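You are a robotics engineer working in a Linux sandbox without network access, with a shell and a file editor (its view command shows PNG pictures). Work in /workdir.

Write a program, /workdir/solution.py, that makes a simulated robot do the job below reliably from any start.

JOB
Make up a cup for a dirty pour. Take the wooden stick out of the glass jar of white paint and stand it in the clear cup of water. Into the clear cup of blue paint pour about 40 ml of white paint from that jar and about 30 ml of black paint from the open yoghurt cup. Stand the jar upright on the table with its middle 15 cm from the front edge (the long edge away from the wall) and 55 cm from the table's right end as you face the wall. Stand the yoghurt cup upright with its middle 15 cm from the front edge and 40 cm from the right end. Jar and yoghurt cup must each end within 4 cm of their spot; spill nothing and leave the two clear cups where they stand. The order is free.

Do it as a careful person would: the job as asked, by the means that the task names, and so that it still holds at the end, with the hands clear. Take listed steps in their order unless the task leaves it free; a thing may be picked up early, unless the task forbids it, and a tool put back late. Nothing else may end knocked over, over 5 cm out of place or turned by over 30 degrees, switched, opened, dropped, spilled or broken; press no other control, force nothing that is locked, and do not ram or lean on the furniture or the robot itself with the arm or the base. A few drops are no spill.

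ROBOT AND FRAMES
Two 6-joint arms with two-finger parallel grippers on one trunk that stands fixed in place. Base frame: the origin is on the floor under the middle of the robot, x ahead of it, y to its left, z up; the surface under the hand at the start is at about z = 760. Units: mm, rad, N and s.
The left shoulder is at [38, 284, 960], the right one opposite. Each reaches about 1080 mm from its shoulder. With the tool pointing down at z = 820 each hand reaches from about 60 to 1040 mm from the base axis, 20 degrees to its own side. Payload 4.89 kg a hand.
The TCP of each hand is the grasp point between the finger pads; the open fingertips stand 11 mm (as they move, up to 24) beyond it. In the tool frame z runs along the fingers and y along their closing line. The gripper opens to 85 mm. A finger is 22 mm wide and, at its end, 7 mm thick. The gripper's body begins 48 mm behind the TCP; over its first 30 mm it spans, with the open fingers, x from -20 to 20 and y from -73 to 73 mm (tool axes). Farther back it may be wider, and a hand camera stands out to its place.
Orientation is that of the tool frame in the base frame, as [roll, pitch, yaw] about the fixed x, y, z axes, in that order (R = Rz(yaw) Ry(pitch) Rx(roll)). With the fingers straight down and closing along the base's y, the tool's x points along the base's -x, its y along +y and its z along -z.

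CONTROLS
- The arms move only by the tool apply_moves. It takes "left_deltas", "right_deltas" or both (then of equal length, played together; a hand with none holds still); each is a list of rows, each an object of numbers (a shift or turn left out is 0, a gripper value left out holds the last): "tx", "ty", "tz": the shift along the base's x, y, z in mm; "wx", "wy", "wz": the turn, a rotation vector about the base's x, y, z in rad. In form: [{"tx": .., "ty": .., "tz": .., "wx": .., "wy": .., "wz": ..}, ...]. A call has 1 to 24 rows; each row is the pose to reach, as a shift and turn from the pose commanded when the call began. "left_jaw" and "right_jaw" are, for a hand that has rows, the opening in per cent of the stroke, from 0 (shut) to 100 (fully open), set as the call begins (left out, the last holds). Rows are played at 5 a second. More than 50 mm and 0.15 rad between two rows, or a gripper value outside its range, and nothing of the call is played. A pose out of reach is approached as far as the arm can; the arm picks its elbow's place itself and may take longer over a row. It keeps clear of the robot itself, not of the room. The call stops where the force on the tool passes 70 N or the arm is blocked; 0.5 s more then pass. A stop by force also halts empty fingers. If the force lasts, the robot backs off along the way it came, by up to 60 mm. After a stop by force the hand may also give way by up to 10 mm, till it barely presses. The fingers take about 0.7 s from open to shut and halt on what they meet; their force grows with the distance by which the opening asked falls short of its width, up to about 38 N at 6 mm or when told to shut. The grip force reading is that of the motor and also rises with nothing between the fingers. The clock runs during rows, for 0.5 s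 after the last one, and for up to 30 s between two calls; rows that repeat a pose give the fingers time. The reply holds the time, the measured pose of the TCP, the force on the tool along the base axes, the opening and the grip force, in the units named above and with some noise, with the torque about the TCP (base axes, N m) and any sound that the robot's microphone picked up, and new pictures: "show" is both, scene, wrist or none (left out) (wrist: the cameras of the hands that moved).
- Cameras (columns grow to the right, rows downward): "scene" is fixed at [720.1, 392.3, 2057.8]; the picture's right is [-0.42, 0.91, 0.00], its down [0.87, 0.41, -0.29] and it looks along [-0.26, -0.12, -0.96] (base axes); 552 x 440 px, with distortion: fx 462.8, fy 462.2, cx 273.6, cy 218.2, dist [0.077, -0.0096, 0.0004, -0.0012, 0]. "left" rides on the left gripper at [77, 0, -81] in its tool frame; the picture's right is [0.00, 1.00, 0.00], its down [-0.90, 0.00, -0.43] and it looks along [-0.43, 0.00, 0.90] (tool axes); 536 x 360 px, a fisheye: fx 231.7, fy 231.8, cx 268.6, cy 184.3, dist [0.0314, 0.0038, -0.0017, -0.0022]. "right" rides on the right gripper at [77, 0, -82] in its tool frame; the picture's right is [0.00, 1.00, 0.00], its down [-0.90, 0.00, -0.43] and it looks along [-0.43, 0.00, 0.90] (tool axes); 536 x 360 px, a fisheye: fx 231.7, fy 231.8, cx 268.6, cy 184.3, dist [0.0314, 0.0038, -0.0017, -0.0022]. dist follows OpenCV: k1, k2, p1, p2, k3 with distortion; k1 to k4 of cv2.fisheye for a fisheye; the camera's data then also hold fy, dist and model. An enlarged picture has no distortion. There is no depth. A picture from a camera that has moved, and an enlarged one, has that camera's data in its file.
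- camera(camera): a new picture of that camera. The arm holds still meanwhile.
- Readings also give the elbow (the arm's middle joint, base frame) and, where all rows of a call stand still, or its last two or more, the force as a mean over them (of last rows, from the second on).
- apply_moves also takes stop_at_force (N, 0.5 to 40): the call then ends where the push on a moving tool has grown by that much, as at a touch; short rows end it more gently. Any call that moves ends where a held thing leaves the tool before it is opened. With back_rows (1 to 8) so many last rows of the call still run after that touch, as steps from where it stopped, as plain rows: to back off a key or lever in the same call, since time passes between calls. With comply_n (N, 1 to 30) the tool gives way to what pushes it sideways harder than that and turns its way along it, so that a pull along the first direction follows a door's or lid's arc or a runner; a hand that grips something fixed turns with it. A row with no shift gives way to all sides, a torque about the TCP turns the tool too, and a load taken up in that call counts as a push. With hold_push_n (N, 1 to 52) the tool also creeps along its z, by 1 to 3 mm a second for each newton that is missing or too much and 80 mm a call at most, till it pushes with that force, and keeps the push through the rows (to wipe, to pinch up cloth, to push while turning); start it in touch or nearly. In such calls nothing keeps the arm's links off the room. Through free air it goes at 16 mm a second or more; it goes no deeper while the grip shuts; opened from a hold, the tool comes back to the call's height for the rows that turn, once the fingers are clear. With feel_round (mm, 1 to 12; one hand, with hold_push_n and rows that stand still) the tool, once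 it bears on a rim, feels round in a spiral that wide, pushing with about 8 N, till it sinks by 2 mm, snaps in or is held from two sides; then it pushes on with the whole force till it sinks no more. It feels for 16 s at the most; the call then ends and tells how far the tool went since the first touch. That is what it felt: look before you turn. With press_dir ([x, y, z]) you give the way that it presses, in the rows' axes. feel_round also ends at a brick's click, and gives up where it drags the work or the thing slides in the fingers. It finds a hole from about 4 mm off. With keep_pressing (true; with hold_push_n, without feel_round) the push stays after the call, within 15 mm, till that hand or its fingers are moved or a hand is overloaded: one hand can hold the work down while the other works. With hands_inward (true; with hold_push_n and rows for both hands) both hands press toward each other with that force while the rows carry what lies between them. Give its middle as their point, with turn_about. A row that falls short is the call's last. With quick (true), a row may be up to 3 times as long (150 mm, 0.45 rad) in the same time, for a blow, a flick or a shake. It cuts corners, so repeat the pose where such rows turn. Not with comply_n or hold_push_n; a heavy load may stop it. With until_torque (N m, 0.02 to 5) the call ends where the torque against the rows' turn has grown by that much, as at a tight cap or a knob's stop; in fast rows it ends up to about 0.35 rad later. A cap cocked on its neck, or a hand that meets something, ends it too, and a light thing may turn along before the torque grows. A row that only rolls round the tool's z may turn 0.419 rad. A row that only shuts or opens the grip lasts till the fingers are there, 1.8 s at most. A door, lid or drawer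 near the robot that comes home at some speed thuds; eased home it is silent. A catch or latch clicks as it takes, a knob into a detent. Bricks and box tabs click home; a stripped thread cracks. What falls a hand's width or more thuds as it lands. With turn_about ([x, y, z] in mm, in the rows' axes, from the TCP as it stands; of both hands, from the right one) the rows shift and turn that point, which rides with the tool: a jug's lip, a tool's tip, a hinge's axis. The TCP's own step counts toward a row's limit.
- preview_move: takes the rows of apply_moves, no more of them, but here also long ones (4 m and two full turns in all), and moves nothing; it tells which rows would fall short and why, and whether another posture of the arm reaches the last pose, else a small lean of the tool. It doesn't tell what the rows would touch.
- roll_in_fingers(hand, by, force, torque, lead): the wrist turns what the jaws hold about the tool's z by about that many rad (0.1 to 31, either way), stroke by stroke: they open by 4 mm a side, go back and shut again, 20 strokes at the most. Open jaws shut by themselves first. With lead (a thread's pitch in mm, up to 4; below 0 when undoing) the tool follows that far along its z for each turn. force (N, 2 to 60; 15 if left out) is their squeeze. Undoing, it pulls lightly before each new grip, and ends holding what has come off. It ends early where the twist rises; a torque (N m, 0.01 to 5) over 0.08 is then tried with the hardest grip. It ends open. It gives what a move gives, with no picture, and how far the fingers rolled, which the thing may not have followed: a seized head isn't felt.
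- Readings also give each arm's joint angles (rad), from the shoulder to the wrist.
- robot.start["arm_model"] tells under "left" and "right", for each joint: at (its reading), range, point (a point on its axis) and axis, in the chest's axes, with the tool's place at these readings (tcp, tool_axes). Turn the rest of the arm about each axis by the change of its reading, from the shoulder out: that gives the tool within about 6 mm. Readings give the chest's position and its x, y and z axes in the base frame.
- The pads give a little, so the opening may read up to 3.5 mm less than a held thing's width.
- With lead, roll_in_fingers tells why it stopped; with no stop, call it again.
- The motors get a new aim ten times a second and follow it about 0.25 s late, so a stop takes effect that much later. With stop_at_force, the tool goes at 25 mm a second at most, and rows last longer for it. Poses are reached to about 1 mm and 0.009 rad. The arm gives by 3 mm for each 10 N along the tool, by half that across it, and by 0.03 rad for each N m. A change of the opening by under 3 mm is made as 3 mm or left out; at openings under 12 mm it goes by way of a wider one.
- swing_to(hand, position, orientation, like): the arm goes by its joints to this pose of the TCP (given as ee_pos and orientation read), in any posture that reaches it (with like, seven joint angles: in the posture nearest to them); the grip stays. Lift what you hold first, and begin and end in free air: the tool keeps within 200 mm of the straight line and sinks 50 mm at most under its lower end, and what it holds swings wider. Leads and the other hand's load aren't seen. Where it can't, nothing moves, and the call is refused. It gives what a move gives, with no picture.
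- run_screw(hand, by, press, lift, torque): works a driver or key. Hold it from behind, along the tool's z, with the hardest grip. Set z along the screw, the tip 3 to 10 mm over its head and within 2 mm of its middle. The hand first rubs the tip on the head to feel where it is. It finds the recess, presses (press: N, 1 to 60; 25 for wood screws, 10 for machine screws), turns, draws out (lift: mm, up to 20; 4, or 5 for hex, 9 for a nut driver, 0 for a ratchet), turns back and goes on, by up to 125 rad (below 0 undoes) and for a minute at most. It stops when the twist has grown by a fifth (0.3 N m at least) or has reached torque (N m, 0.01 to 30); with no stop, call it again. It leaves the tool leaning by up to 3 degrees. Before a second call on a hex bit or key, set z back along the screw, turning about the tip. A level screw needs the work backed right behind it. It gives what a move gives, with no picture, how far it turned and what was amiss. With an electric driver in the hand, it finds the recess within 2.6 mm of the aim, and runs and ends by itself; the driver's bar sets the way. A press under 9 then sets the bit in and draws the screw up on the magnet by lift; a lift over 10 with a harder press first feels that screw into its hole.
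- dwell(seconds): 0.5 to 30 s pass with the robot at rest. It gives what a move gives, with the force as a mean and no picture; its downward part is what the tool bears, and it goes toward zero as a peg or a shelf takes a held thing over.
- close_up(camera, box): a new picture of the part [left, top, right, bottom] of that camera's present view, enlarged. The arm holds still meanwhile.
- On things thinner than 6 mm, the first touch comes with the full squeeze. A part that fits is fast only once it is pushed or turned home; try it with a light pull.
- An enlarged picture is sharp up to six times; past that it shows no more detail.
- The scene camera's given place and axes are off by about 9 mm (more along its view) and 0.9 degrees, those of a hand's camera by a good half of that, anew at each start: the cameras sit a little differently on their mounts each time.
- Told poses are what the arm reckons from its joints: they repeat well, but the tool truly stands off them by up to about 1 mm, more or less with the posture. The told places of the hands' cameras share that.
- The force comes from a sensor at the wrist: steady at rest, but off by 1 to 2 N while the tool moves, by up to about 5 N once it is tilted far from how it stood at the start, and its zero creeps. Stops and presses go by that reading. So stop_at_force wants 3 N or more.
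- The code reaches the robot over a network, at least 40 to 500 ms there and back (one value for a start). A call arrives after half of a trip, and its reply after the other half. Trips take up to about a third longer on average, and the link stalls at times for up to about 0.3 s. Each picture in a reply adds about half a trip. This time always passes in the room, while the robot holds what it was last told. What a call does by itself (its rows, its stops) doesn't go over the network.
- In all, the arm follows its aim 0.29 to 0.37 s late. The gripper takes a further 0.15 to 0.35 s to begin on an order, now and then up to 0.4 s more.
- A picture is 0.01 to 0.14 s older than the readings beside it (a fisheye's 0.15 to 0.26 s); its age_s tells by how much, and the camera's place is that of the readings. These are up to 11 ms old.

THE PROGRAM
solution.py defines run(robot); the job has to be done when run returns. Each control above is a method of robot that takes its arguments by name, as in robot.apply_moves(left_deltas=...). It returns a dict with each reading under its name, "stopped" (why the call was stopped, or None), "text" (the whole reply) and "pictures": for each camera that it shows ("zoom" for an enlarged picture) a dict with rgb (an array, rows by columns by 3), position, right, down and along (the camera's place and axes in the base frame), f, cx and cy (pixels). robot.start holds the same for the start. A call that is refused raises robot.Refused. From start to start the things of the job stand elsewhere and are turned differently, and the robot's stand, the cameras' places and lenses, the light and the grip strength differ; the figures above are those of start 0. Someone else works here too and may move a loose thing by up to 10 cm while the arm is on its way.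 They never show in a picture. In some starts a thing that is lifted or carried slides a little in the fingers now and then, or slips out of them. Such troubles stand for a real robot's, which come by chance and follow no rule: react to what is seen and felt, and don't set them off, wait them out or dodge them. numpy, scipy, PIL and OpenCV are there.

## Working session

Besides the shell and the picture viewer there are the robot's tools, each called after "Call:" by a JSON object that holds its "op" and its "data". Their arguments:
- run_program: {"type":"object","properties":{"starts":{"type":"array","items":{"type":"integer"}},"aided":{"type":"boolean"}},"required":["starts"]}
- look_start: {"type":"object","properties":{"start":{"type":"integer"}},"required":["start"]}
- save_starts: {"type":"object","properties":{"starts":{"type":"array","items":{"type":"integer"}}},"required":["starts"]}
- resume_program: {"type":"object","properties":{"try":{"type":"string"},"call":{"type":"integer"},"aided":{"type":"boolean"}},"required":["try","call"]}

Start 0 reads:
t: 0.0
left_ee_pos: [519.7, 210.1, 1171.5]
left_orientation: [-3.141, 0.0, 3.141]
left_wrist_force: [0.0, 0.0, 0.0]
left_torque: [0.0, 0.0, 0.0]
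left_opening: 85.2
left_grip_force: 0.1
left_joint angles: [0.159, -0.009, 0.0, 1.508, 1.497, 1.571, 0.161]
left_elbow: [55.0, 414.0, 1385.2]
right_ee_pos: [503.6, -244.7, 1114.0]
right_orientation: [3.14, 0.0, -3.141]
right_wrist_force: [0.0, 0.0, 0.0]
right_torque: [0.0, 0.0, 0.0]
right_opening: 85.2
right_grip_force: 0.1
right_joint angles: [0.091, -0.079, 0.0, 1.721, 1.642, 1.569, 0.091]
right_elbow: [26.1, -416.0, 1384.2]
chest position: [-0.1, -0.2, 960.1]
chest axes: [[1.0, -0.0002, 0.0], [0.0002, 1.0, 0.0], [0.0, 0.0, 1.0]]
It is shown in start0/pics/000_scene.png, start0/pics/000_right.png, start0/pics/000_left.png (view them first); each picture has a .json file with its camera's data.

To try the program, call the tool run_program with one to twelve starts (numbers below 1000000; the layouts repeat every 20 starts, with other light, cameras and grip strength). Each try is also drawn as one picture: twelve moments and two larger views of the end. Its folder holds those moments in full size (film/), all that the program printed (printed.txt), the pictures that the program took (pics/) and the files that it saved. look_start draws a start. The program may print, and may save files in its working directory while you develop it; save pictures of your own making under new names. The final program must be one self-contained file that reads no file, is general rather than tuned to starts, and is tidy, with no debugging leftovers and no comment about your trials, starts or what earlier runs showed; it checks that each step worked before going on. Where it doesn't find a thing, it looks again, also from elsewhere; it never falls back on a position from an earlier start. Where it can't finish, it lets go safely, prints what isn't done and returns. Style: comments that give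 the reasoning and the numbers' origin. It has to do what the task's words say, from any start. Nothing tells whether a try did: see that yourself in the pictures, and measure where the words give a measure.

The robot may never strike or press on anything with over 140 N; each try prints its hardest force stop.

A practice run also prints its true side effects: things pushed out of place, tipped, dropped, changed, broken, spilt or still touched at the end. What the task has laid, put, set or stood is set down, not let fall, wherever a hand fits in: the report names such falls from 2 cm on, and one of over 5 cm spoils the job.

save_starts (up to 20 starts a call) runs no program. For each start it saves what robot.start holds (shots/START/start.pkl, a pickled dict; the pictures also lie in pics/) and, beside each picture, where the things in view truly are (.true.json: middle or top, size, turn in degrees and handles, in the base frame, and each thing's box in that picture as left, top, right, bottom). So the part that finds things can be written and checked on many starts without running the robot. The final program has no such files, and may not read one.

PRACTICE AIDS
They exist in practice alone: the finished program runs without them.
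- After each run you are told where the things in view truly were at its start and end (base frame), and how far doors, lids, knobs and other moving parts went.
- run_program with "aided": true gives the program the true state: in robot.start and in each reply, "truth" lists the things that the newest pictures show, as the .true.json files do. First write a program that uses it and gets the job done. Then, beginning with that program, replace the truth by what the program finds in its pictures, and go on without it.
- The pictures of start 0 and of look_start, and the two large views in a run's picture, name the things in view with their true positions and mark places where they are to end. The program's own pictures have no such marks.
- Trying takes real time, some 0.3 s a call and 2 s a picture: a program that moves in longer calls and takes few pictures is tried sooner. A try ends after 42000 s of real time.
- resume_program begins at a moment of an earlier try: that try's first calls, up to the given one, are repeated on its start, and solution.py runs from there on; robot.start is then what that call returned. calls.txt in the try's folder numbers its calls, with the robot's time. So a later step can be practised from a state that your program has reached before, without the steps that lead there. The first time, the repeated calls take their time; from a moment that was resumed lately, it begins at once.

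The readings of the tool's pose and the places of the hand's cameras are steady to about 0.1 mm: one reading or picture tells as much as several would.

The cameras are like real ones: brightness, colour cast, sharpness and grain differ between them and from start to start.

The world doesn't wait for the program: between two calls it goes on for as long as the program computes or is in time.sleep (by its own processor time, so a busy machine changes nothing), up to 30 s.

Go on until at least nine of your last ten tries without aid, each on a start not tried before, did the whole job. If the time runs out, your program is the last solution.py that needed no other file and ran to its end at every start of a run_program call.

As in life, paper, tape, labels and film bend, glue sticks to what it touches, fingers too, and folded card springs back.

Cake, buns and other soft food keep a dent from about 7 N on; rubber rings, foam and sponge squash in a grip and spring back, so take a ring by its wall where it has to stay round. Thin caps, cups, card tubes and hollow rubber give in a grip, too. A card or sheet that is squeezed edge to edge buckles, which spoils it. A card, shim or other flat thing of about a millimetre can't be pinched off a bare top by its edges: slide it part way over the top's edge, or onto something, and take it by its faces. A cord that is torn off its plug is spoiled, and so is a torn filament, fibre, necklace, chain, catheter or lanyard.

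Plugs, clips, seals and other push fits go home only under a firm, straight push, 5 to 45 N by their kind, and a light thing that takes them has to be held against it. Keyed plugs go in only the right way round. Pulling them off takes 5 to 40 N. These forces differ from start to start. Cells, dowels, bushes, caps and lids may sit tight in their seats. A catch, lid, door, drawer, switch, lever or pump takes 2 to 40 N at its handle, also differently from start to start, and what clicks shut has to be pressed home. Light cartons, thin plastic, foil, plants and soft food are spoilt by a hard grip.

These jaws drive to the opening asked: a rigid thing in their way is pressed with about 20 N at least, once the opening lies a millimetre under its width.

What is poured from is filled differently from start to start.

```bash
cd /workdir; ls -laR . | head -50; cat start0/pics/*.json; python3 -c "import cv2, scipy, numpy; print(cv2.__version__, scipy.__version__, numpy.__version__)"; nproc; free -g
```

```text
.:
total 16
drwxr-xr-x  4 agent agent 4096 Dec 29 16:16 .
drwxr-xr-x 22 root  root  4096 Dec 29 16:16 ..
drwxr-xr-x  2 agent agent 4096 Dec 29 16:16 pics
drwxr-xr-x  3 agent agent 4096 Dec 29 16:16 start0

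./pics:
total 8
drwxr-xr-x 2 agent agent 4096 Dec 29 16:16 .
drwxr-xr-x 4 agent agent 4096 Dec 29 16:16 ..

./start0:
total 12
drwxr-xr-x 3 agent agent 4096 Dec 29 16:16 .
drwxr-xr-x 4 agent agent 4096 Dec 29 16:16 ..
drwxr-xr-x 2 agent agent 4096 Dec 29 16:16 pics

./start0/pics:
total 896
drwxr-xr-x 2 agent agent   4096 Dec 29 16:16 .
drwxr-xr-x 3 agent agent   4096 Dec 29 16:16 ..
-rw-r--r-- 1 agent agent    270 Jan  1  1970 000_left.json
-rw-r--r-- 1 agent agent 249108 Jan  1  1970 000_left.png
-rw-r--r-- 1 agent agent    271 Jan  1  1970 000_right.json
-rw-r--r-- 1 agent agent 242369 Jan  1  1970 000_right.png
-rw-r--r-- 1 agent agent    273 Jan  1  1970 000_scene.json
-rw-r--r-- 1 agent agent 400265 Jan  1  1970 000_scene.png
{"position": [443.0, 210.6, 1253.6], "right": [-0.001, 1.0, -0.0004], "down": [0.9021, 0.0011, 0.4316], "along": [0.4316, 0.0001, -0.9021], "f": 231.7, "cx": 268.6, "cy": 184.3, "fy": 231.8, "dist": [0.0314, 0.0038, -0.0017, -0.0022], "model": "fisheye", "age_s": 0.234}{"position": [427.2, -245.0, 1196.1], "right": [-0.0009, 1.0, 0.0013], "down": [0.9022, 0.0003, 0.4314], "along": [0.4314, 0.0016, -0.9022], "f": 231.7, "cx": 268.6, "cy": 184.3, "fy": 231.8, "dist": [0.0314, 0.0038, -0.0017, -0.0022], "model": "fisheye", "age_s": 0.171}{"position": [720.1, 392.3, 2057.8], "right": [-0.4247, 0.9053, 0.0], "down": [0.8665, 0.4065, -0.2895], "along": [-0.2621, -0.123, -0.9572], "f": 462.8, "cx": 273.6, "cy": 218.2, "fy": 462.2, "dist": [0.077, -0.0096, 0.0004, -0.0012, 0], "model": "radial", "age_s": 0.082}4.12.0 1.16.1 2.3.5
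2
               total        used        free      shared  buff/cache   available
Mem:               3           0           3           0           0           3
Swap:              0           0           0
```

View /workdir/start0/pics/000_scene.png

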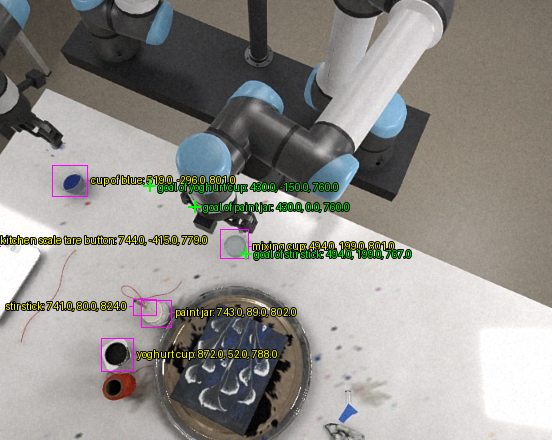

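View /workdir/start0/pics/000_right.png

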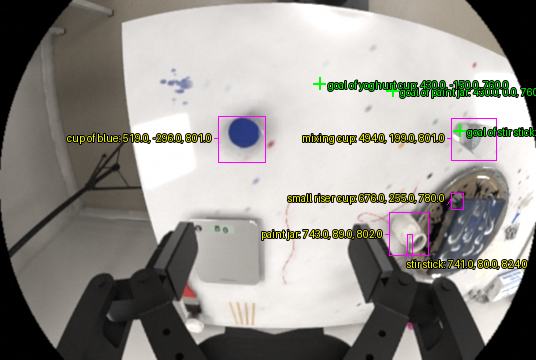

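View /workdir/start0/pics/000_left.png

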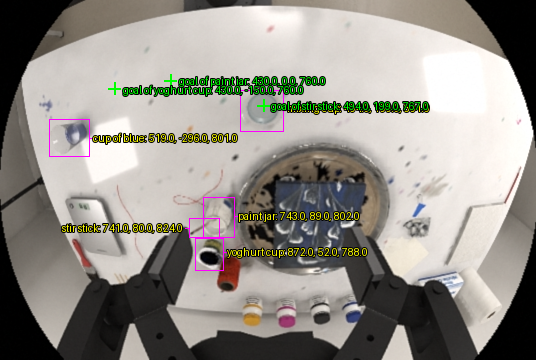

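Call:
{"op": "save_starts", "data": {"starts": [0,1,2,3,4,5,6,7,8,9,10,11,12,13,14,15,16,17,18,19]}}

```text
shots/0: start.pkl, pics/000_scene.true.json, pics/000_right.true.json, pics/000_left.true.json
shots/1: start.pkl, pics/000_scene.true.json, pics/000_right.true.json, pics/000_left.true.json
shots/2: start.pkl, pics/000_scene.true.json, pics/000_right.true.json, pics/000_left.true.json
shots/3: start.pkl, pics/000_scene.true.json, pics/000_right.true.json, pics/000_left.true.json
shots/4: start.pkl, pics/000_scene.true.json, pics/000_right.true.json, pics/000_left.true.json
shots/5: start.pkl, pics/000_scene.true.json, pics/000_right.true.json, pics/000_left.true.json
shots/6: start.pkl, pics/000_scene.true.json, pics/000_right.true.json, pics/000_left.true.json
shots/7: start.pkl, pics/000_scene.true.json, pics/000_right.true.json, pics/000_left.true.json
shots/8: start.pkl, pics/000_scene.true.json, pics/000_right.true.json, pics/000_left.true.json
shots/9: start.pkl, pics/000_scene.true.json, pics/000_right.true.json, pics/000_left.true.json
shots/10: start.pkl, pics/000_scene.true.json, pics/000_right.true.json, pics/000_left.true.json
shots/11: start.pkl, pics/000_scene.true.json, pics/000_right.true.json, pics/000_left.true.json
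shots/12: start.pkl, pics/000_scene.true.json, pics/000_right.true.json, pics/000_left.true.json
shots/13: start.pkl, pics/000_scene.true.json, pics/000_right.true.json, pics/000_left.true.json
shots/14: start.pkl, pics/000_scene.true.json, pics/000_right.true.json, pics/000_left.true.json
shots/15: start.pkl, pics/000_scene.true.json, pics/000_right.true.json, pics/000_left.true.json
shots/16: start.pkl, pics/000_scene.true.json, pics/000_right.true.json, pics/000_left.true.json
shots/17: start.pkl, pics/000_scene.true.json, pics/000_right.true.json, pics/000_left.true.json
shots/18: start.pkl, pics/000_scene.true.json, pics/000_right.true.json, pics/000_left.true.json
shots/19: start.pkl, pics/000_scene.true.json, pics/000_right.true.json, pics/000_left.true.json
```

Call:
{"op": "look_start", "data": {"start": 1}}

```text
t: 0.0
left_ee_pos: [628.1, 266.5, 1101.9]
left_orientation: [-3.142, 0.0, 3.141]
left_wrist_force: [0.0, 0.0, 0.0]
left_torque: [0.0, 0.0, 0.0]
left_opening: 85.2
left_grip_force: 0.0
left_joint angles: [0.033, 0.195, 0.0, 1.461, 1.656, 1.571, 0.033]
left_elbow: [142.0, 410.1, 1377.1]
right_ee_pos: [537.7, -157.7, 1100.2]
right_orientation: [3.141, 0.002, -3.142]
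right_wrist_force: [0.0, 0.0, 0.0]
right_torque: [0.0, 0.0, 0.0]
right_opening: 85.2
right_grip_force: 0.1
right_joint angles: [0.253, 0.091, 0.0, 1.587, 1.677, 1.571, 0.255]
right_elbow: [95.1, -403.9, 1383.1]
chest position: [-0.1, 0.0, 960.0]
chest axes: [[1.0, -0.0002, 0.0], [0.0002, 1.0, 0.0], [0.0, 0.0, 1.0]]
pictures: runs/002_start1/pics/000_scene.png, runs/002_start1/pics/000_right.png, runs/002_start1/pics/000_left.png
```

```bash
cd /workdir; ls shots/0 shots/0/pics; cat shots/0/pics/000_scene.true.json; echo; cat shots/0/pics/000_left.true.json; echo; cat shots/0/pics/000_right.true.json; python3 -c "
import pickle
d=pickle.load(open('shots/0/start.pkl','rb'))
for k,v in d.items():
    if k=='pictures':
        for c,p in v.items(): print(c,{kk:(vv if kk!='rgb' else vv.shape) for kk,vv in p.items()})
    else: print(k,v)
"
```

```text
shots/0:
pics
start.pkl

shots/0/pics:
000_left.json
000_left.png
000_left.true.json
000_right.json
000_right.png
000_right.true.json
000_scene.json
000_scene.png
000_scene.true.json
{"time_s": 0.0, "things": [{"name": "stir stick", "centre": [741.0, 80.0, 824.0], "size": [140.0, 8.0, 2.0], "yaw": -99.0, "tilt": 58, "foot_top_z": [764.0, 884.0], "box": [133, 299, 156, 315]}, {"name": "mixing cup", "centre": [494.0, 199.0, 801.0], "size": [75.0, 73.0, 81.0], "yaw": 76.0, "tilt": 0, "foot_top_z": [760.0, 841.0], "box": [220, 229, 248, 258]}, {"name": "paint jar", "centre": [743.0, 89.0, 802.0], "size": [65.0, 64.0, 84.0], "yaw": -90.0, "tilt": 0, "foot_top_z": [760.0, 844.0], "box": [141, 300, 171, 327]}, {"name": "cup of blue", "centre": [519.0, -296.0, 801.0], "size": [75.0, 73.0, 81.0], "yaw": 169.0, "tilt": 0, "foot_top_z": [760.0, 841.0], "box": [52, 165, 87, 196]}, {"name": "table front strip", "top": [415.0, 300.0, 760.0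], "size": [1100.0, 240.0], "yaw": -90.0}, {"name": "yoghurt cup", "centre": [872.0, 52.0, 788.0], "size": [76.0, 78.0, 56.0], "yaw": -90.0, "tilt": 0, "foot_top_z": [760.0, 816.0], "box": [101, 338, 133, 371]}, {"name": "small riser cup", "centre": [676.0, 255.0, 780.0], "size": [42.0, 40.0, 35.0], "yaw": -90.0, "tilt": 180, "foot_top_z": [762.0, 797.0]}, {"name": "kitchen scale tare button", "centre": [744.0, -415.0, 779.0], "handles": [[744.0, -415.0, 781.0]], "moves": "slides", "axis": [0.0, 0.0, -1.0], "now": -0.0, "shut_open": [0.0, 2.0], "box": [-8, 235, -3, 241]}]}
{"time_s": 0.0, "things": [{"name": "stir stick", "centre": [741.0, 80.0, 824.0], "size": [140.0, 8.0, 2.0], "yaw": -99.0, "tilt": 58, "foot_top_z": [764.0, 884.0], "box": [189, 218, 219, 237]}, {"name": "mixing cup", "centre": [494.0, 199.0, 801.0], "size": [75.0, 73.0, 81.0], "yaw": 76.0, "tilt": 0, "foot_top_z": [760.0, 841.0], "box": [240, 90, 283, 131]}, {"name": "paint jar", "centre": [743.0, 89.0, 802.0], "size": [65.0, 64.0, 84.0], "yaw": -90.0, "tilt": 0, "foot_top_z": [760.0, 844.0], "box": [203, 197, 234, 237]}, {"name": "cup of blue", "centre": [519.0, -296.0, 801.0], "size": [75.0, 73.0, 81.0], "yaw": 169.0, "tilt": 0, "foot_top_z": [760.0, 841.0], "box": [49, 119, 89, 156]}, {"name": "table front strip", "top": [415.0, 300.0, 760.0], "size": [1100.0, 240.0], "yaw": -90.0}, {"name": "yoghurt cup", "centre": [872.0, 52.0, 788.0], "size": [76.0, 78.0, 56.0], "yaw": -90.0, "tilt": 0, "foot_top_z": [760.0, 816.0], "box": [195, 238, 223, 270]}, {"name": "small riser cup", "centre": [676.0, 255.0, 780.0], "size": [42.0, 40.0, 35.0], "yaw": -90.0, "tilt": 180, "foot_top_z": [762.0, 797.0]}, {"name": "kitchen scale tare button", "centre": [744.0, -415.0, 779.0], "handles": [[744.0, -415.0, 781.0]],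 "moves": "slides", "axis": [0.0, 0.0, -1.0], "now": -0.0, "shut_open": [0.0, 2.0]}]}
{"time_s": 0.0, "things": [{"name": "stir stick", "centre": [741.0, 80.0, 824.0], "size": [140.0, 8.0, 2.0], "yaw": -99.0, "tilt": 58, "foot_top_z": [764.0, 884.0], "box": [407, 233, 412, 255]}, {"name": "mixing cup", "centre": [494.0, 199.0, 801.0], "size": [75.0, 73.0, 81.0], "yaw": 76.0, "tilt": 0, "foot_top_z": [760.0, 841.0], "box": [451, 118, 496, 160]}, {"name": "paint jar", "centre": [743.0, 89.0, 802.0], "size": [65.0, 64.0, 84.0], "yaw": -90.0, "tilt": 0, "foot_top_z": [760.0, 844.0], "box": [389, 212, 428, 255]}, {"name": "cup of blue", "centre": [519.0, -296.0, 801.0], "size": [75.0, 73.0, 81.0], "yaw": 169.0, "tilt": 0, "foot_top_z": [760.0, 841.0], "box": [218, 116, 265, 162]}, {"name": "table front strip", "top": [415.0, 300.0, 760.0], "size": [1100.0, 240.0], "yaw": -90.0}, {"name": "yoghurt cup", "centre": [872.0, 52.0, 788.0], "size": [76.0, 78.0, 56.0], "yaw": -90.0, "tilt": 0, "foot_top_z": [760.0, 816.0]}, {"name": "small riser cup", "centre": [676.0, 255.0, 780.0], "size": [42.0, 40.0, 35.0], "yaw": -90.0, "tilt": 180, "foot_top_z": [762.0, 797.0], "box": [451, 193, 463, 209]}, {"name": "kitchen scale tare button", "centre": [744.0, -415.0, 779.0], "handles": [[744.0, -415.0, 781.0]], "moves": "slides", "axis": [0.0, 0.0, -1.0], "now": -0.0, "shut_open": [0.0, 2.0]}]}stopped None
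text t: 0.0
left_ee_pos: [519.7, 210.1, 1171.5]
left_orientation: [-3.141, 0.0, 3.141]
left_wrist_force: [0.0, 0.0, 0.0]
left_torque: [0.0, 0.0, 0.0]
left_opening: 85.2
left_grip_force: 0.1
left_joint angles: [0.159, -0.009, 0.0, 1.508, 1.497, 1.571, 0.161]
left_elbow: [55.0, 414.0, 1385.2]
right_ee_pos: [503.6, -244.7, 1114.0]
right_orientation: [3.14, 0.0, -3.141]
right_wrist_force: [0.0, 0.0, 0.0]
right_torque: [0.0, 0.0, 0.0]
right_opening: 85.2
right_grip_force: 0.1
right_joint angles: [0.091, -0.079, 0.0, 1.721, 1.642, 1.569, 0.091]
right_elbow: [26.1, -416.0, 1384.2]
chest position: [-0.1, -0.2, 960.1]
chest axes: [[1.0, -0.0002, 0.0], [0.0002, 1.0, 0.0], [0.0, 0.0, 1.0]]
t 0.0
left_ee_pos [519.7, 210.1, 1171.5]
left_orientation [-3.141, 0.0, 3.141]
left_wrist_force [0.0, 0.0, 0.0]
left_torque [0.0, 0.0, 0.0]
left_opening 85.2
left_grip_force 0.1
left_joint angles [0.159, -0.009, 0.0, 1.508, 1.497, 1.571, 0.161]
left_elbow [55.0, 414.0, 1385.2]
right_ee_pos [503.6, -244.7, 1114.0]
right_orientation [3.14, 0.0, -3.141]
right_wrist_force [0.0, 0.0, 0.0]
right_torque [0.0, 0.0, 0.0]
right_opening 85.2
right_grip_force 0.1
right_joint angles [0.091, -0.079, 0.0, 1.721, 1.642, 1.569, 0.091]
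right_elbow [26.1, -416.0, 1384.2]
chest position [-0.1, -0.2, 960.1]
chest axes [[1.0, -0.0002, 0.0], [0.0002, 1.0, 0.0], [0.0, 0.0, 1.0]]
scene {'position': array([ 720.1,  392.3, 2057.8]), 'right': array([-0.4247,  0.9053,  0.    ]), 'down': array([ 0.8665,  0.4065, -0.2895]), 'along': array([-0.2621, -0.123 , -0.9572]), 'f': 462.8, 'cx': 273.6, 'cy': 218.2, 'fy': 462.2, 'dist': array([ 0.077 , -0.0096,  0.0004, -0.0012,  0.    ]), 'model': 'radial', 'age_s': 0.082, 'rgb': (440, 552, 3)}
right {'position': array([ 427.2, -245. , 1196.1]), 'right': array([-9.0e-04,  1.0e+00,  1.3e-03]), 'down': array([9.022e-01, 3.000e-04, 4.314e-01]), 'along': array([ 0.4314,  0.0016, -0.9022]), 'f': 231.7, 'cx': 268.6, 'cy': 184.3, 'fy': 231.8, 'dist': array([ 0.0314,  0.0038, -0.0017, -0.0022]), 'model': 'fisheye', 'age_s': 0.171, 'rgb': (360, 536, 3)}
left {'position': array([ 443. ,  210.6, 1253.6]), 'right': array([-1.e-03,  1.e+00, -4.e-04]), 'down': array([0.9021, 0.0011, 0.4316]), 'along': array([ 4.316e-01,  1.000e-04, -9.021e-01]), 'f': 231.7, 'cx': 268.6, 'cy': 184.3, 'fy': 231.8, 'dist': array([ 0.0314,  0.0038, -0.0017, -0.0022]), 'model': 'fisheye', 'age_s': 0.234, 'rgb': (360, 536, 3)}
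arm_model {'left': {'at': [0.15952, -0.00942, 0.0, 1.50709, 1.49819, 1.57062, 0.1597], 'range': [[-2.96706, 2.96706], [-1.65806, 1.95477], [0.0, 0.0], [0.03491, 2.86234], [-1.15192, 4.76475], [-2.96706, 2.96706], [-3.05433, 3.05433]], 'point': [[60.0, 420.0, 0.0], [38.1, 283.7, 0.0], [38.1, 283.7, 0.0], [55.0, 413.7, 425.0], [441.0, 351.6, 453.6], [420.8, 226.3, 453.6], [519.6, 210.3, 353.6]], 'axis': [[0.0, 0.0, -1.0], [0.1588, 0.9873, 0.0], [0.0, 0.0, 0.0], [0.1588, 0.9873, 0.0], [-0.1588, -0.9873, 0.0], [0.9873, -0.1588, 0.0003], [-0.0003, 0.0003, 1.0]], 'slides': [False, False, False, False, False, False, False], 'tcp': [519.6, 210.3, 211.6], 'tool_axes': [[-1.0, -0.0003, -0.0003], [-0.0003, 1.0, -0.0003], [0.0003, -0.0003, -1.0]]}, 'right': {'at': [0.09093, -0.07871, 0.0, 1.72037, 1.64235, 1.56923, 0.09058], 'range': [[-2.96706, 2.96706], [-1.65806, 1.95477], [0.0, 0.0], [0.03491, 2.86234], [-1.15192, 4.76475], [-2.96706, 2.96706], [-3.05433, 3.05433]], 'point': [[60.0, -420.0, 0.0], [47.5, -282.6, 0.0], [47.5, -282.6, 0.0], [26.1, -416.1, 423.7], [415.5, -380.6, 395.9], [404.0, -254.1, 395.9], [503.6, -244.9, 296.0]], 'axis': [[0.0, 0.0, 1.0], [-0.0907, 0.9959, 0.0], [0.0, 0.0, 0.0], [-0.0907, 0.9959, 0.0], [0.0907, -0.9959, 0.0], [-0.9959, -0.0907, -0.0007], [0.0005, 0.0016, -1.0]], 'slides': [False, False, False, False, False, False, False], 'tcp': [503.7, -244.6, 153.9], 'tool_axes': [[-1.0, -0.0003, -0.0005], [-0.0003, 1.0, 0.0016], [0.0005, 0.0016, -1.0]]}}
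```

```bash
cd /workdir; python3 -c "
import json,pickle
import numpy as np
for s in range(20):
    d=pickle.load(open(f'shots/{s}/start.pkl','rb'))
    T={}
    for c in ['scene','left','right']:
        for t in json.load(open(f'shots/{s}/pics/000_{c}.true.json'))['things']:
            T[t['name']]=t
    print(s,'L',d['left_ee_pos'],'R',d['right_ee_pos'],'cam',d['pictures']['scene']['position'], d['chest position'])
    for n,t in T.items():
        print('    ',n,t.get('centre',t.get('top')),t.get('size'),t.get('yaw'),t.get('tilt'),t.get('foot_top_z'))
"
```

```text
0 L [519.7, 210.1, 1171.5] R [503.6, -244.7, 1114.0] cam [ 720.1  392.3 2057.8] [-0.1, -0.2, 960.1]
     stir stick [741.0, 80.0, 824.0] [140.0, 8.0, 2.0] -99.0 58 [764.0, 884.0]
     mixing cup [494.0, 199.0, 801.0] [75.0, 73.0, 81.0] 76.0 0 [760.0, 841.0]
     paint jar [743.0, 89.0, 802.0] [65.0, 64.0, 84.0] -90.0 0 [760.0, 844.0]
     cup of blue [519.0, -296.0, 801.0] [75.0, 73.0, 81.0] 169.0 0 [760.0, 841.0]
     table front strip [415.0, 300.0, 760.0] [1100.0, 240.0] -90.0 None None
     yoghurt cup [872.0, 52.0, 788.0] [76.0, 78.0, 56.0] -90.0 0 [760.0, 816.0]
     small riser cup [676.0, 255.0, 780.0] [42.0, 40.0, 35.0] -90.0 180 [762.0, 797.0]
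     kitchen scale tare button [744.0, -415.0, 779.0] None None None None
1 L [628.1, 266.5, 1101.9] R [537.7, -157.7, 1100.2] cam [ 189.2  237.8 1967.1] [-0.1, 0.0, 960.0]
     stir stick [791.0, 130.0, 824.0] [140.0, 8.0, 2.0] -99.0 58 [764.0, 884.0]
     mixing cup [512.0, 219.0, 801.0] [75.0, 73.0, 81.0] 51.0 0 [760.0, 841.0]
     paint jar [793.0, 139.0, 802.0] [65.0, 64.0, 84.0] -90.0 0 [760.0, 844.0]
     cup of blue [590.0, -260.0, 801.0] [75.0, 73.0, 81.0] 68.0 0 [760.0, 841.0]
     table front strip [465.0, 350.0, 760.0] [1100.0, 240.0] -90.0 None None
     yoghurt cup [922.0, 102.0, 788.0] [76.0, 78.0, 56.0] -90.0 0 [760.0, 816.0]
     small riser cup [932.0, 300.0, 780.0] [42.0, 40.0, 35.0] -90.0 180 [762.0, 797.0]
     flower painting [831.0, 377.0, 805.0] [205.0, 256.0, 16.0] -91.0 0 [797.0, 813.0]
     round drip tray [825.0, 381.0, 770.0] [409.0, 409.0, 20.0] -90.0 0 [760.0, 780.0]
     pulling string [759.0, 80.0, 761.0] None None None None
2 L [523.0, 201.7, 1073.1] R [529.6, -182.8, 1088.7] cam [ 888.1  547.3 1969.9] [-0.2, -0.1, 959.9]
     stir stick [791.0, 81.0, 824.0] [140.0, 8.0, 2.0] -99.0 58 [764.0, 884.0]
     mixing cup [542.0, 193.0, 801.0] [75.0, 73.0, 81.0] 113.0 0 [760.0, 841.0]
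     paint jar [793.0, 90.0, 802.0] [65.0, 64.0, 84.0] -90.0 0 [760.0, 844.0]
     cup of blue [602.0, -326.0, 801.0] [75.0, 73.0, 81.0] 51.0 0 [760.0, 841.0]
     table front strip [465.0, 300.0, 760.0] [1100.0, 240.0] -90.0 None None
     yoghurt cup [922.0, 52.0, 788.0] [76.0, 78.0, 56.0] -90.0 0 [760.0, 816.0]
     small riser cup [729.0, 403.0, 780.0] [42.0, 40.0, 35.0] -90.0 180 [762.0, 797.0]
     flower painting [831.0, 327.0, 805.0] [205.0, 256.0, 16.0] -91.0 0 [797.0, 813.0]
     pulling string [759.0, 30.0, 761.0] None None None None
3 L [520.4, 347.7, 1149.0] R [521.6, -205.2, 1142.2] cam [ 808.7  278.6 2005.9] [-0.1, 0.1, 960.2]
     stir stick [791.0, 130.0, 824.0] [140.0, 8.0, 2.0] -99.0 58 [764.0, 884.0]
     mixing cup [553.0, 226.0, 801.0] [75.0, 73.0, 81.0] 71.0 0 [760.0, 841.0]
     paint jar [793.0, 139.0, 802.0] [65.0, 64.0, 84.0] -90.0 0 [760.0, 844.0]
     cup of blue [578.0, -135.0, 801.0] [75.0, 73.0, 81.0] -165.0 0 [760.0, 841.0]
     table front strip [465.0, 350.0, 760.0] [1100.0, 240.0] -90.0 None None
     yoghurt cup [922.0, 102.0, 788.0] [76.0, 78.0, 56.0] -90.0 0 [760.0, 816.0]
     small riser cup [729.0, 453.0, 780.0] [42.0, 40.0, 35.0] -90.0 180 [762.0, 797.0]
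4 L [664.4, 359.3, 1099.5] R [568.1, -268.2, 1116.9] cam [ 496.5  209.5 2002. ] [-0.0, -0.1, 960.2]
     stir stick [791.0, 80.0, 824.0] [140.0, 8.0, 2.0] -99.0 58 [764.0, 884.0]
     mixing cup [524.0, 160.0, 801.0] [75.0, 73.0, 81.0] 172.0 0 [760.0, 841.0]
     paint jar [793.0, 89.0, 802.0] [65.0, 64.0, 84.0] -90.0 0 [760.0, 844.0]
     cup of blue [615.0, -204.0, 801.0] [75.0, 73.0, 81.0] -62.0 0 [760.0, 841.0]
     table front strip [465.0, 300.0, 760.0] [1100.0, 240.0] -90.0 None None
     yoghurt cup [900.0, 65.0, 788.0] [76.0, 78.0, 56.0] 3.0 0 [760.0, 816.0]
     small riser cup [932.0, 250.0, 780.0] [42.0, 40.0, 35.0] -90.0 180 [762.0, 797.0]
     flower painting [831.0, 327.0, 805.0] [205.0, 256.0, 16.0] -91.0 0 [797.0, 813.0]
     round drip tray [825.0, 331.0, 770.0] [409.0, 409.0, 20.0] -90.0 0 [760.0, 780.0]
     kitchen scale tare button [794.0, -415.0, 779.0] None None None None
     nozzle cap [772.0, 633.0, 767.0] [16.0, 15.0, 29.0] -66.0 90 [760.0, 775.0]
5 L [577.6, 251.9, 1150.3] R [609.2, -217.8, 1088.2] cam [ 519.9   62.1 1996.4] [-0.0, -0.0, 960.2]
     stir stick [791.0, 130.0, 824.0] [140.0, 8.0, 2.0] -99.0 58 [764.0, 884.0]
     mixing cup [533.0, 248.0, 801.0] [75.0, 73.0, 81.0] -43.0 0 [760.0, 841.0]
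     paint jar [793.0, 139.0, 802.0] [65.0, 64.0, 84.0] -90.0 0 [760.0, 844.0]
     cup of blue [641.0, -134.0, 801.0] [75.0, 73.0, 81.0] -18.0 0 [760.0, 841.0]
     table front strip [465.0, 350.0, 760.0] [1100.0, 240.0] -90.0 None None
     yoghurt cup [922.0, 102.0, 788.0] [76.0, 78.0, 56.0] -90.0 0 [760.0, 816.0]
     kitchen scale tare button [794.0, -365.0, 779.0] None None None None
     small riser cup [729.0, 453.0, 780.0] [42.0, 40.0, 35.0] -90.0 180 [762.0, 797.0]
     spare string [865.0, -153.0, 761.0] None None None None
     kitchen scale [880.0, -310.0, 769.0] [170.0, 220.0, 18.0] -90.0 0 [760.0, 778.0]
     flower painting [831.0, 377.0, 805.0] [205.0, 256.0, 16.0] -91.0 0 [797.0, 813.0]
6 L [495.3, 263.2, 1156.5] R [537.1, -161.4, 1172.0] cam [ 675.2   73.7 2014.9] [0.1, 0.3, 960.0]
     stir stick [791.0, 80.0, 824.0] [140.0, 8.0, 2.0] -99.0 58 [764.0, 884.0]
     mixing cup [552.0, 176.0, 801.0] [75.0, 73.0, 81.0] -154.0 0 [760.0, 841.0]
     paint jar [793.0, 89.0, 802.0] [65.0, 64.0, 84.0] -90.0 0 [760.0, 844.0]
     cup of blue [662.0, -197.0, 801.0] [75.0, 73.0, 81.0] -39.0 0 [760.0, 841.0]
     table front strip [465.0, 300.0, 760.0] [1100.0, 240.0] -90.0 None None
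     yoghurt cup [922.0, 52.0, 788.0] [76.0, 78.0, 56.0] -90.0 0 [760.0, 816.0]
     small riser cup [726.0, 255.0, 780.0] [42.0, 40.0, 35.0] -90.0 180 [762.0, 797.0]
7 L [514.9, 297.5, 1157.6] R [530.3, -181.8, 1142.6] cam [ 583.9   84.5 2010.6] [0.1, -0.1, 960.2]
     stir stick [741.0, 81.0, 824.0] [140.0, 8.0, 2.0] -99.0 58 [764.0, 884.0]
     mixing cup [480.0, 180.0, 801.0] [75.0, 73.0, 81.0] -90.0 0 [760.0, 841.0]
     paint jar [743.0, 90.0, 802.0] [65.0, 64.0, 84.0] -90.0 0 [760.0, 844.0]
     cup of blue [620.0, -199.0, 801.0] [75.0, 73.0, 81.0] 1.0 0 [760.0, 841.0]
     table front strip [415.0, 300.0, 760.0] [1100.0, 240.0] -90.0 None None
     yoghurt cup [872.0, 52.0, 788.0] [76.0, 78.0, 56.0] -90.0 0 [760.0, 816.0]
     small riser cup [679.0, 403.0, 780.0] [42.0, 40.0, 35.0] -90.0 180 [762.0, 797.0]
     flower painting [781.0, 327.0, 805.0] [205.0, 256.0, 16.0] -91.0 0 [797.0, 813.0]
8 L [558.2, 284.1, 1117.7] R [543.8, -135.5, 1093.8] cam [ 348.1   47.6 1943.9] [-0.0, 0.1, 960.1]
     stir stick [741.0, 130.0, 824.0] [140.0, 8.0, 2.0] -99.0 58 [764.0, 884.0]
     mixing cup [471.0, 227.0, 801.0] [75.0, 73.0, 81.0] 31.0 0 [760.0, 841.0]
     paint jar [743.0, 139.0, 802.0] [65.0, 64.0, 84.0] -90.0 0 [760.0, 844.0]
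     cup of blue [556.0, -76.0, 801.0] [75.0, 73.0, 81.0] 115.0 0 [760.0, 841.0]
     table front strip [415.0, 350.0, 760.0] [1100.0, 240.0] -90.0 None None
     yoghurt cup [872.0, 102.0, 788.0] [76.0, 78.0, 56.0] -90.0 0 [760.0, 816.0]
     small riser cup [679.0, 453.0, 780.0] [42.0, 40.0, 35.0] -90.0 180 [762.0, 797.0]
     flower painting [781.0, 377.0, 805.0] [205.0, 256.0, 16.0] -91.0 0 [797.0, 813.0]
     round drip tray [775.0, 381.0, 770.0] [409.0, 409.0, 20.0] -90.0 0 [760.0, 780.0]
     pulling string [709.0, 80.0, 761.0] None None None None
     spare string [815.0, -153.0, 761.0] None None None None
     kitchen scale tare button [744.0, -365.0, 779.0] None None None None
9 L [653.6, 329.9, 1083.1] R [514.3, -224.0, 1135.2] cam [ 472.9  326.6 2010.2] [0.2, 0.1, 960.0]
     stir stick [791.0, 80.0, 824.0] [140.0, 8.0, 2.0] -99.0 58 [764.0, 884.0]
     mixing cup [546.0, 174.0, 801.0] [75.0, 73.0, 81.0] 15.0 0 [760.0, 841.0]
     paint jar [793.0, 89.0, 802.0] [65.0, 64.0, 84.0] -90.0 0 [760.0, 844.0]
     cup of blue [599.0, -121.0, 801.0] [75.0, 73.0, 81.0] 100.0 0 [760.0, 841.0]
     table front strip [465.0, 300.0, 760.0] [1100.0, 240.0] -90.0 None None
     yoghurt cup [922.0, 52.0, 788.0] [76.0, 78.0, 56.0] -90.0 0 [760.0, 816.0]
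     small riser cup [932.0, 250.0, 780.0] [42.0, 40.0, 35.0] -90.0 180 [762.0, 797.0]
     flower painting [831.0, 327.0, 805.0] [205.0, 256.0, 16.0] -91.0 0 [797.0, 813.0]
     round drip tray [825.0, 331.0, 770.0] [409.0, 409.0, 20.0] -90.0 0 [760.0, 780.0]
10 L [554.7, 213.6, 1092.9] R [625.3, -202.1, 1099.4] cam [ 852.1  286.9 1966.2] [0.0, -0.1, 960.0]
     stir stick [791.0, 80.0, 824.0] [140.0, 8.0, 2.0] -99.0 58 [764.0, 884.0]
     mixing cup [556.0, 162.0, 801.0] [75.0, 73.0, 81.0] 92.0 0 [760.0, 841.0]
     paint jar [793.0, 89.0, 802.0] [65.0, 64.0, 84.0] -90.0 0 [760.0, 844.0]
     cup of blue [670.0, -172.0, 801.0] [75.0, 73.0, 81.0] -118.0 0 [760.0, 841.0]
     table front strip [465.0, 300.0, 760.0] [1100.0, 240.0] -90.0 None None
     yoghurt cup [922.0, 52.0, 788.0] [76.0, 78.0, 56.0] -90.0 0 [760.0, 816.0]
     small riser cup [729.0, 403.0, 780.0] [42.0, 40.0, 35.0] -90.0 180 [762.0, 797.0]
     flower painting [831.0, 327.0, 805.0] [205.0, 256.0, 16.0] -91.0 0 [797.0, 813.0]
     spare string [865.0, -203.0, 761.0] None None None None
     kitchen scale tare button [794.0, -415.0, 779.0] None None None None
     pulling string [759.0, 30.0, 761.0] None None None None
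     round drip tray [825.0, 331.0, 770.0] [409.0, 409.0, 20.0] -90.0 0 [760.0, 780.0]
     kitchen scale [880.0, -360.0, 769.0] [170.0, 220.0, 18.0] -90.0 0 [760.0, 778.0]
11 L [585.0, 188.3, 1105.8] R [514.5, -222.3, 1136.4] cam [ 821.4  195.8 2002.5] [0.2, 0.1, 960.0]
     stir stick [841.0, 30.0, 824.0] [140.0, 8.0, 2.0] -99.0 58 [764.0, 884.0]
     mixing cup [600.0, 111.0, 801.0] [75.0, 73.0, 81.0] -11.0 0 [760.0, 841.0]
     paint jar [843.0, 39.0, 802.0] [65.0, 64.0, 84.0] -90.0 0 [760.0, 844.0]
     cup of blue [690.0, -240.0, 801.0] [75.0, 73.0, 81.0] -6.0 0 [760.0, 841.0]
     table front strip [515.0, 250.0, 760.0] [1100.0, 240.0] -90.0 None None
     yoghurt cup [972.0, 2.0, 788.0] [76.0, 78.0, 56.0] -90.0 0 [760.0, 816.0]
     small riser cup [779.0, 353.0, 780.0] [42.0, 40.0, 35.0] -90.0 180 [762.0, 797.0]
     flower painting [881.0, 277.0, 805.0] [205.0, 256.0, 16.0] -91.0 0 [797.0, 813.0]
12 L [574.5, 200.6, 1154.9] R [532.8, -174.0, 1106.7] cam [ 837.7  313.8 2007. ] [0.2, -0.0, 959.9]
     stir stick [791.0, 80.0, 824.0] [140.0, 8.0, 2.0] -99.0 58 [764.0, 884.0]
     mixing cup [518.0, 180.0, 801.0] [75.0, 73.0, 81.0] 55.0 0 [760.0, 841.0]
     paint jar [793.0, 89.0, 802.0] [65.0, 64.0, 84.0] -90.0 0 [760.0, 844.0]
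     cup of blue [583.0, -223.0, 801.0] [75.0, 73.0, 81.0] -89.0 0 [760.0, 841.0]
     table front strip [465.0, 300.0, 760.0] [1100.0, 240.0] -90.0 None None
     yoghurt cup [922.0, 52.0, 788.0] [76.0, 78.0, 56.0] -90.0 0 [760.0, 816.0]
     small riser cup [726.0, 255.0, 780.0] [42.0, 40.0, 35.0] -90.0 180 [762.0, 797.0]
13 L [608.2, 199.1, 1127.0] R [630.0, -316.2, 1112.5] cam [ 310.7   44.2 1997.5] [-0.0, -0.1, 960.2]
     stir stick [741.0, 80.0, 824.0] [140.0, 8.0, 2.0] -99.0 58 [764.0, 884.0]
     mixing cup [470.0, 185.0, 801.0] [75.0, 73.0, 81.0] -6.0 0 [760.0, 841.0]
     paint jar [743.0, 89.0, 802.0] [65.0, 64.0, 84.0] -90.0 0 [760.0, 844.0]
     cup of blue [620.0, -272.0, 801.0] [75.0, 73.0, 81.0] -138.0 0 [760.0, 841.0]
     table front strip [415.0, 300.0, 760.0] [1100.0, 240.0] -90.0 None None
     yoghurt cup [872.0, 52.0, 788.0] [76.0, 78.0, 56.0] -90.0 0 [760.0, 816.0]
     small riser cup [882.0, 251.0, 780.0] [42.0, 40.0, 35.0] -90.0 180 [762.0, 797.0]
     kitchen scale tare button [744.0, -415.0, 779.0] None None None None
     flower painting [781.0, 327.0, 805.0] [205.0, 256.0, 16.0] -91.0 0 [797.0, 813.0]
     kitchen scale [830.0, -360.0, 769.0] [170.0, 220.0, 18.0] -90.0 0 [760.0, 778.0]
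     spare string [815.0, -203.0, 761.0] None None None None
     pulling string [709.0, 30.0, 761.0] None None None None
     round drip tray [775.0, 331.0, 770.0] [409.0, 409.0, 20.0] -90.0 0 [760.0, 780.0]
14 L [525.5, 197.0, 1124.1] R [524.8, -196.0, 1116.1] cam [ 899.7  308.9 1974. ] [0.1, 0.0, 960.0]
     stir stick [791.0, 80.0, 824.0] [140.0, 8.0, 2.0] -99.0 58 [764.0, 884.0]
     mixing cup [516.0, 185.0, 801.0] [75.0, 73.0, 81.0] 21.0 0 [760.0, 841.0]
     paint jar [793.0, 89.0, 802.0] [65.0, 64.0, 84.0] -90.0 0 [760.0, 844.0]
     cup of blue [609.0, -220.0, 801.0] [75.0, 73.0, 81.0] -71.0 0 [760.0, 841.0]
     table front strip [465.0, 300.0, 760.0] [1100.0, 240.0] -90.0 None None
     yoghurt cup [922.0, 52.0, 788.0] [76.0, 78.0, 56.0] -90.0 0 [760.0, 816.0]
     small riser cup [729.0, 403.0, 780.0] [42.0, 40.0, 35.0] -90.0 180 [762.0, 797.0]
15 L [521.5, 207.0, 1153.1] R [528.0, -189.0, 1111.6] cam [ 202.3   36.3 1986.7] [0.0, 0.2, 960.1]
     stir stick [741.0, 80.0, 824.0] [140.0, 8.0, 2.0] -99.0 58 [764.0, 884.0]
     mixing cup [496.0, 174.0, 801.0] [75.0, 73.0, 81.0] -59.0 0 [760.0, 841.0]
     paint jar [743.0, 89.0, 802.0] [65.0, 64.0, 84.0] -90.0 0 [760.0, 844.0]
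     cup of blue [546.0, -280.0, 801.0] [75.0, 73.0, 81.0] 143.0 0 [760.0, 841.0]
     table front strip [415.0, 300.0, 760.0] [1100.0, 240.0] -90.0 None None
     yoghurt cup [872.0, 52.0, 788.0] [76.0, 78.0, 56.0] -90.0 0 [760.0, 816.0]
     small riser cup [679.0, 403.0, 780.0] [42.0, 40.0, 35.0] -90.0 180 [762.0, 797.0]
     flower painting [781.0, 327.0, 805.0] [205.0, 256.0, 16.0] -91.0 0 [797.0, 813.0]
16 L [606.2, 376.9, 1119.9] R [612.6, -161.9, 1095.2] cam [ 594.4  262.3 2017.4] [0.1, 0.3, 960.1]
     stir stick [841.0, 130.0, 824.0] [140.0, 8.0, 2.0] -99.0 58 [764.0, 884.0]
     mixing cup [588.0, 245.0, 801.0] [75.0, 73.0, 81.0] -161.0 0 [760.0, 841.0]
     paint jar [843.0, 139.0, 802.0] [65.0, 64.0, 84.0] -90.0 0 [760.0, 844.0]
     cup of blue [712.0, -192.0, 801.0] [75.0, 73.0, 81.0] 90.0 0 [760.0, 841.0]
     table front strip [515.0, 350.0, 760.0] [1100.0, 240.0] -90.0 None None
     yoghurt cup [972.0, 102.0, 788.0] [76.0, 78.0, 56.0] -90.0 0 [760.0, 816.0]
     small riser cup [779.0, 453.0, 780.0] [42.0, 40.0, 35.0] -90.0 180 [762.0, 797.0]
     flower painting [881.0, 377.0, 805.0] [205.0, 256.0, 16.0] -91.0 0 [797.0, 813.0]
     kitchen scale tare button [844.0, -365.0, 779.0] None None None None
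     round drip tray [875.0, 381.0, 770.0] [409.0, 409.0, 20.0] -90.0 0 [760.0, 780.0]
17 L [563.2, 361.0, 1080.8] R [538.2, -157.1, 1106.2] cam [ 307.   278.6 1943.2] [0.1, -0.1, 959.9]
     stir stick [841.0, 130.0, 824.0] [140.0, 8.0, 2.0] -99.0 58 [764.0, 884.0]
     mixing cup [561.0, 220.0, 801.0] [75.0, 73.0, 81.0] 90.0 0 [760.0, 841.0]
     paint jar [843.0, 139.0, 802.0] [65.0, 64.0, 84.0] -90.0 0 [760.0, 844.0]
     cup of blue [660.0, -157.0, 801.0] [75.0, 73.0, 81.0] 72.0 0 [760.0, 841.0]
     table front strip [515.0, 350.0, 760.0] [1100.0, 240.0] -90.0 None None
     yoghurt cup [972.0, 102.0, 788.0] [76.0, 78.0, 56.0] -90.0 0 [760.0, 816.0]
     small riser cup [779.0, 453.0, 780.0] [42.0, 40.0, 35.0] -90.0 180 [762.0, 797.0]
     flower painting [881.0, 377.0, 805.0] [205.0, 256.0, 16.0] -91.0 0 [797.0, 813.0]
     round drip tray [875.0, 381.0, 770.0] [409.0, 409.0, 20.0] -90.0 0 [760.0, 780.0]
18 L [528.5, 187.8, 1154.8] R [557.4, -229.5, 1174.6] cam [ 725.9  420.3 2037.1] [-0.0, 0.1, 960.0]
     stir stick [841.0, 80.0, 824.0] [140.0, 8.0, 2.0] -99.0 58 [764.0, 884.0]
     mixing cup [602.0, 173.0, 801.0] [75.0, 73.0, 81.0] -98.0 0 [760.0, 841.0]
     paint jar [843.0, 89.0, 802.0] [65.0, 64.0, 84.0] -90.0 0 [760.0, 844.0]
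     cup of blue [655.0, -215.0, 801.0] [75.0, 73.0, 81.0] 80.0 0 [760.0, 841.0]
     table front strip [515.0, 300.0, 760.0] [1100.0, 240.0] -90.0 None None
     yoghurt cup [972.0, 52.0, 788.0] [76.0, 78.0, 56.0] -90.0 0 [760.0, 816.0]
19 L [508.1, 352.8, 1097.8] R [458.7, -120.7, 1175.5] cam [ 864.3  593.2 1982.3] [0.1, 0.1, 960.2]
     stir stick [791.0, 131.0, 824.0] [140.0, 8.0, 2.0] -99.0 58 [764.0, 884.0]
     mixing cup [547.0, 228.0, 801.0] [75.0, 73.0, 81.0] 101.0 0 [760.0, 841.0]
     paint jar [793.0, 140.0, 802.0] [65.0, 64.0, 84.0] -90.0 0 [760.0, 844.0]
     cup of blue [622.0, -94.0, 801.0] [75.0, 73.0, 81.0] -56.0 0 [760.0, 841.0]
     table front strip [465.0, 350.0, 760.0] [1100.0, 240.0] -90.0 None None
     yoghurt cup [922.0, 102.0, 788.0] [76.0, 78.0, 56.0] -90.0 0 [760.0, 816.0]
     small riser cup [729.0, 453.0, 780.0] [42.0, 40.0, 35.0] -90.0 180 [762.0, 797.0]
     flower painting [831.0, 377.0, 805.0] [205.0, 256.0, 16.0] -91.0 0 [797.0, 813.0]
```

```bash
cd /workdir; mkdir -p view; python3 -c "
import cv2, numpy as np
for c in ['scene','left','right']:
  for k in range(0,20,6):
    ims=[cv2.imread(f'shots/{s}/pics/000_{c}.png') for s in range(k,min(20,k+6))]
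    while len(ims)<6: ims.append(ims[0]*0)
    cv2.imwrite(f'view/{c}_{k}.png',np.vstack([np.hstack(ims[:3]),np.hstack(ims[3:])]))
"
```

```text
(no output)
```

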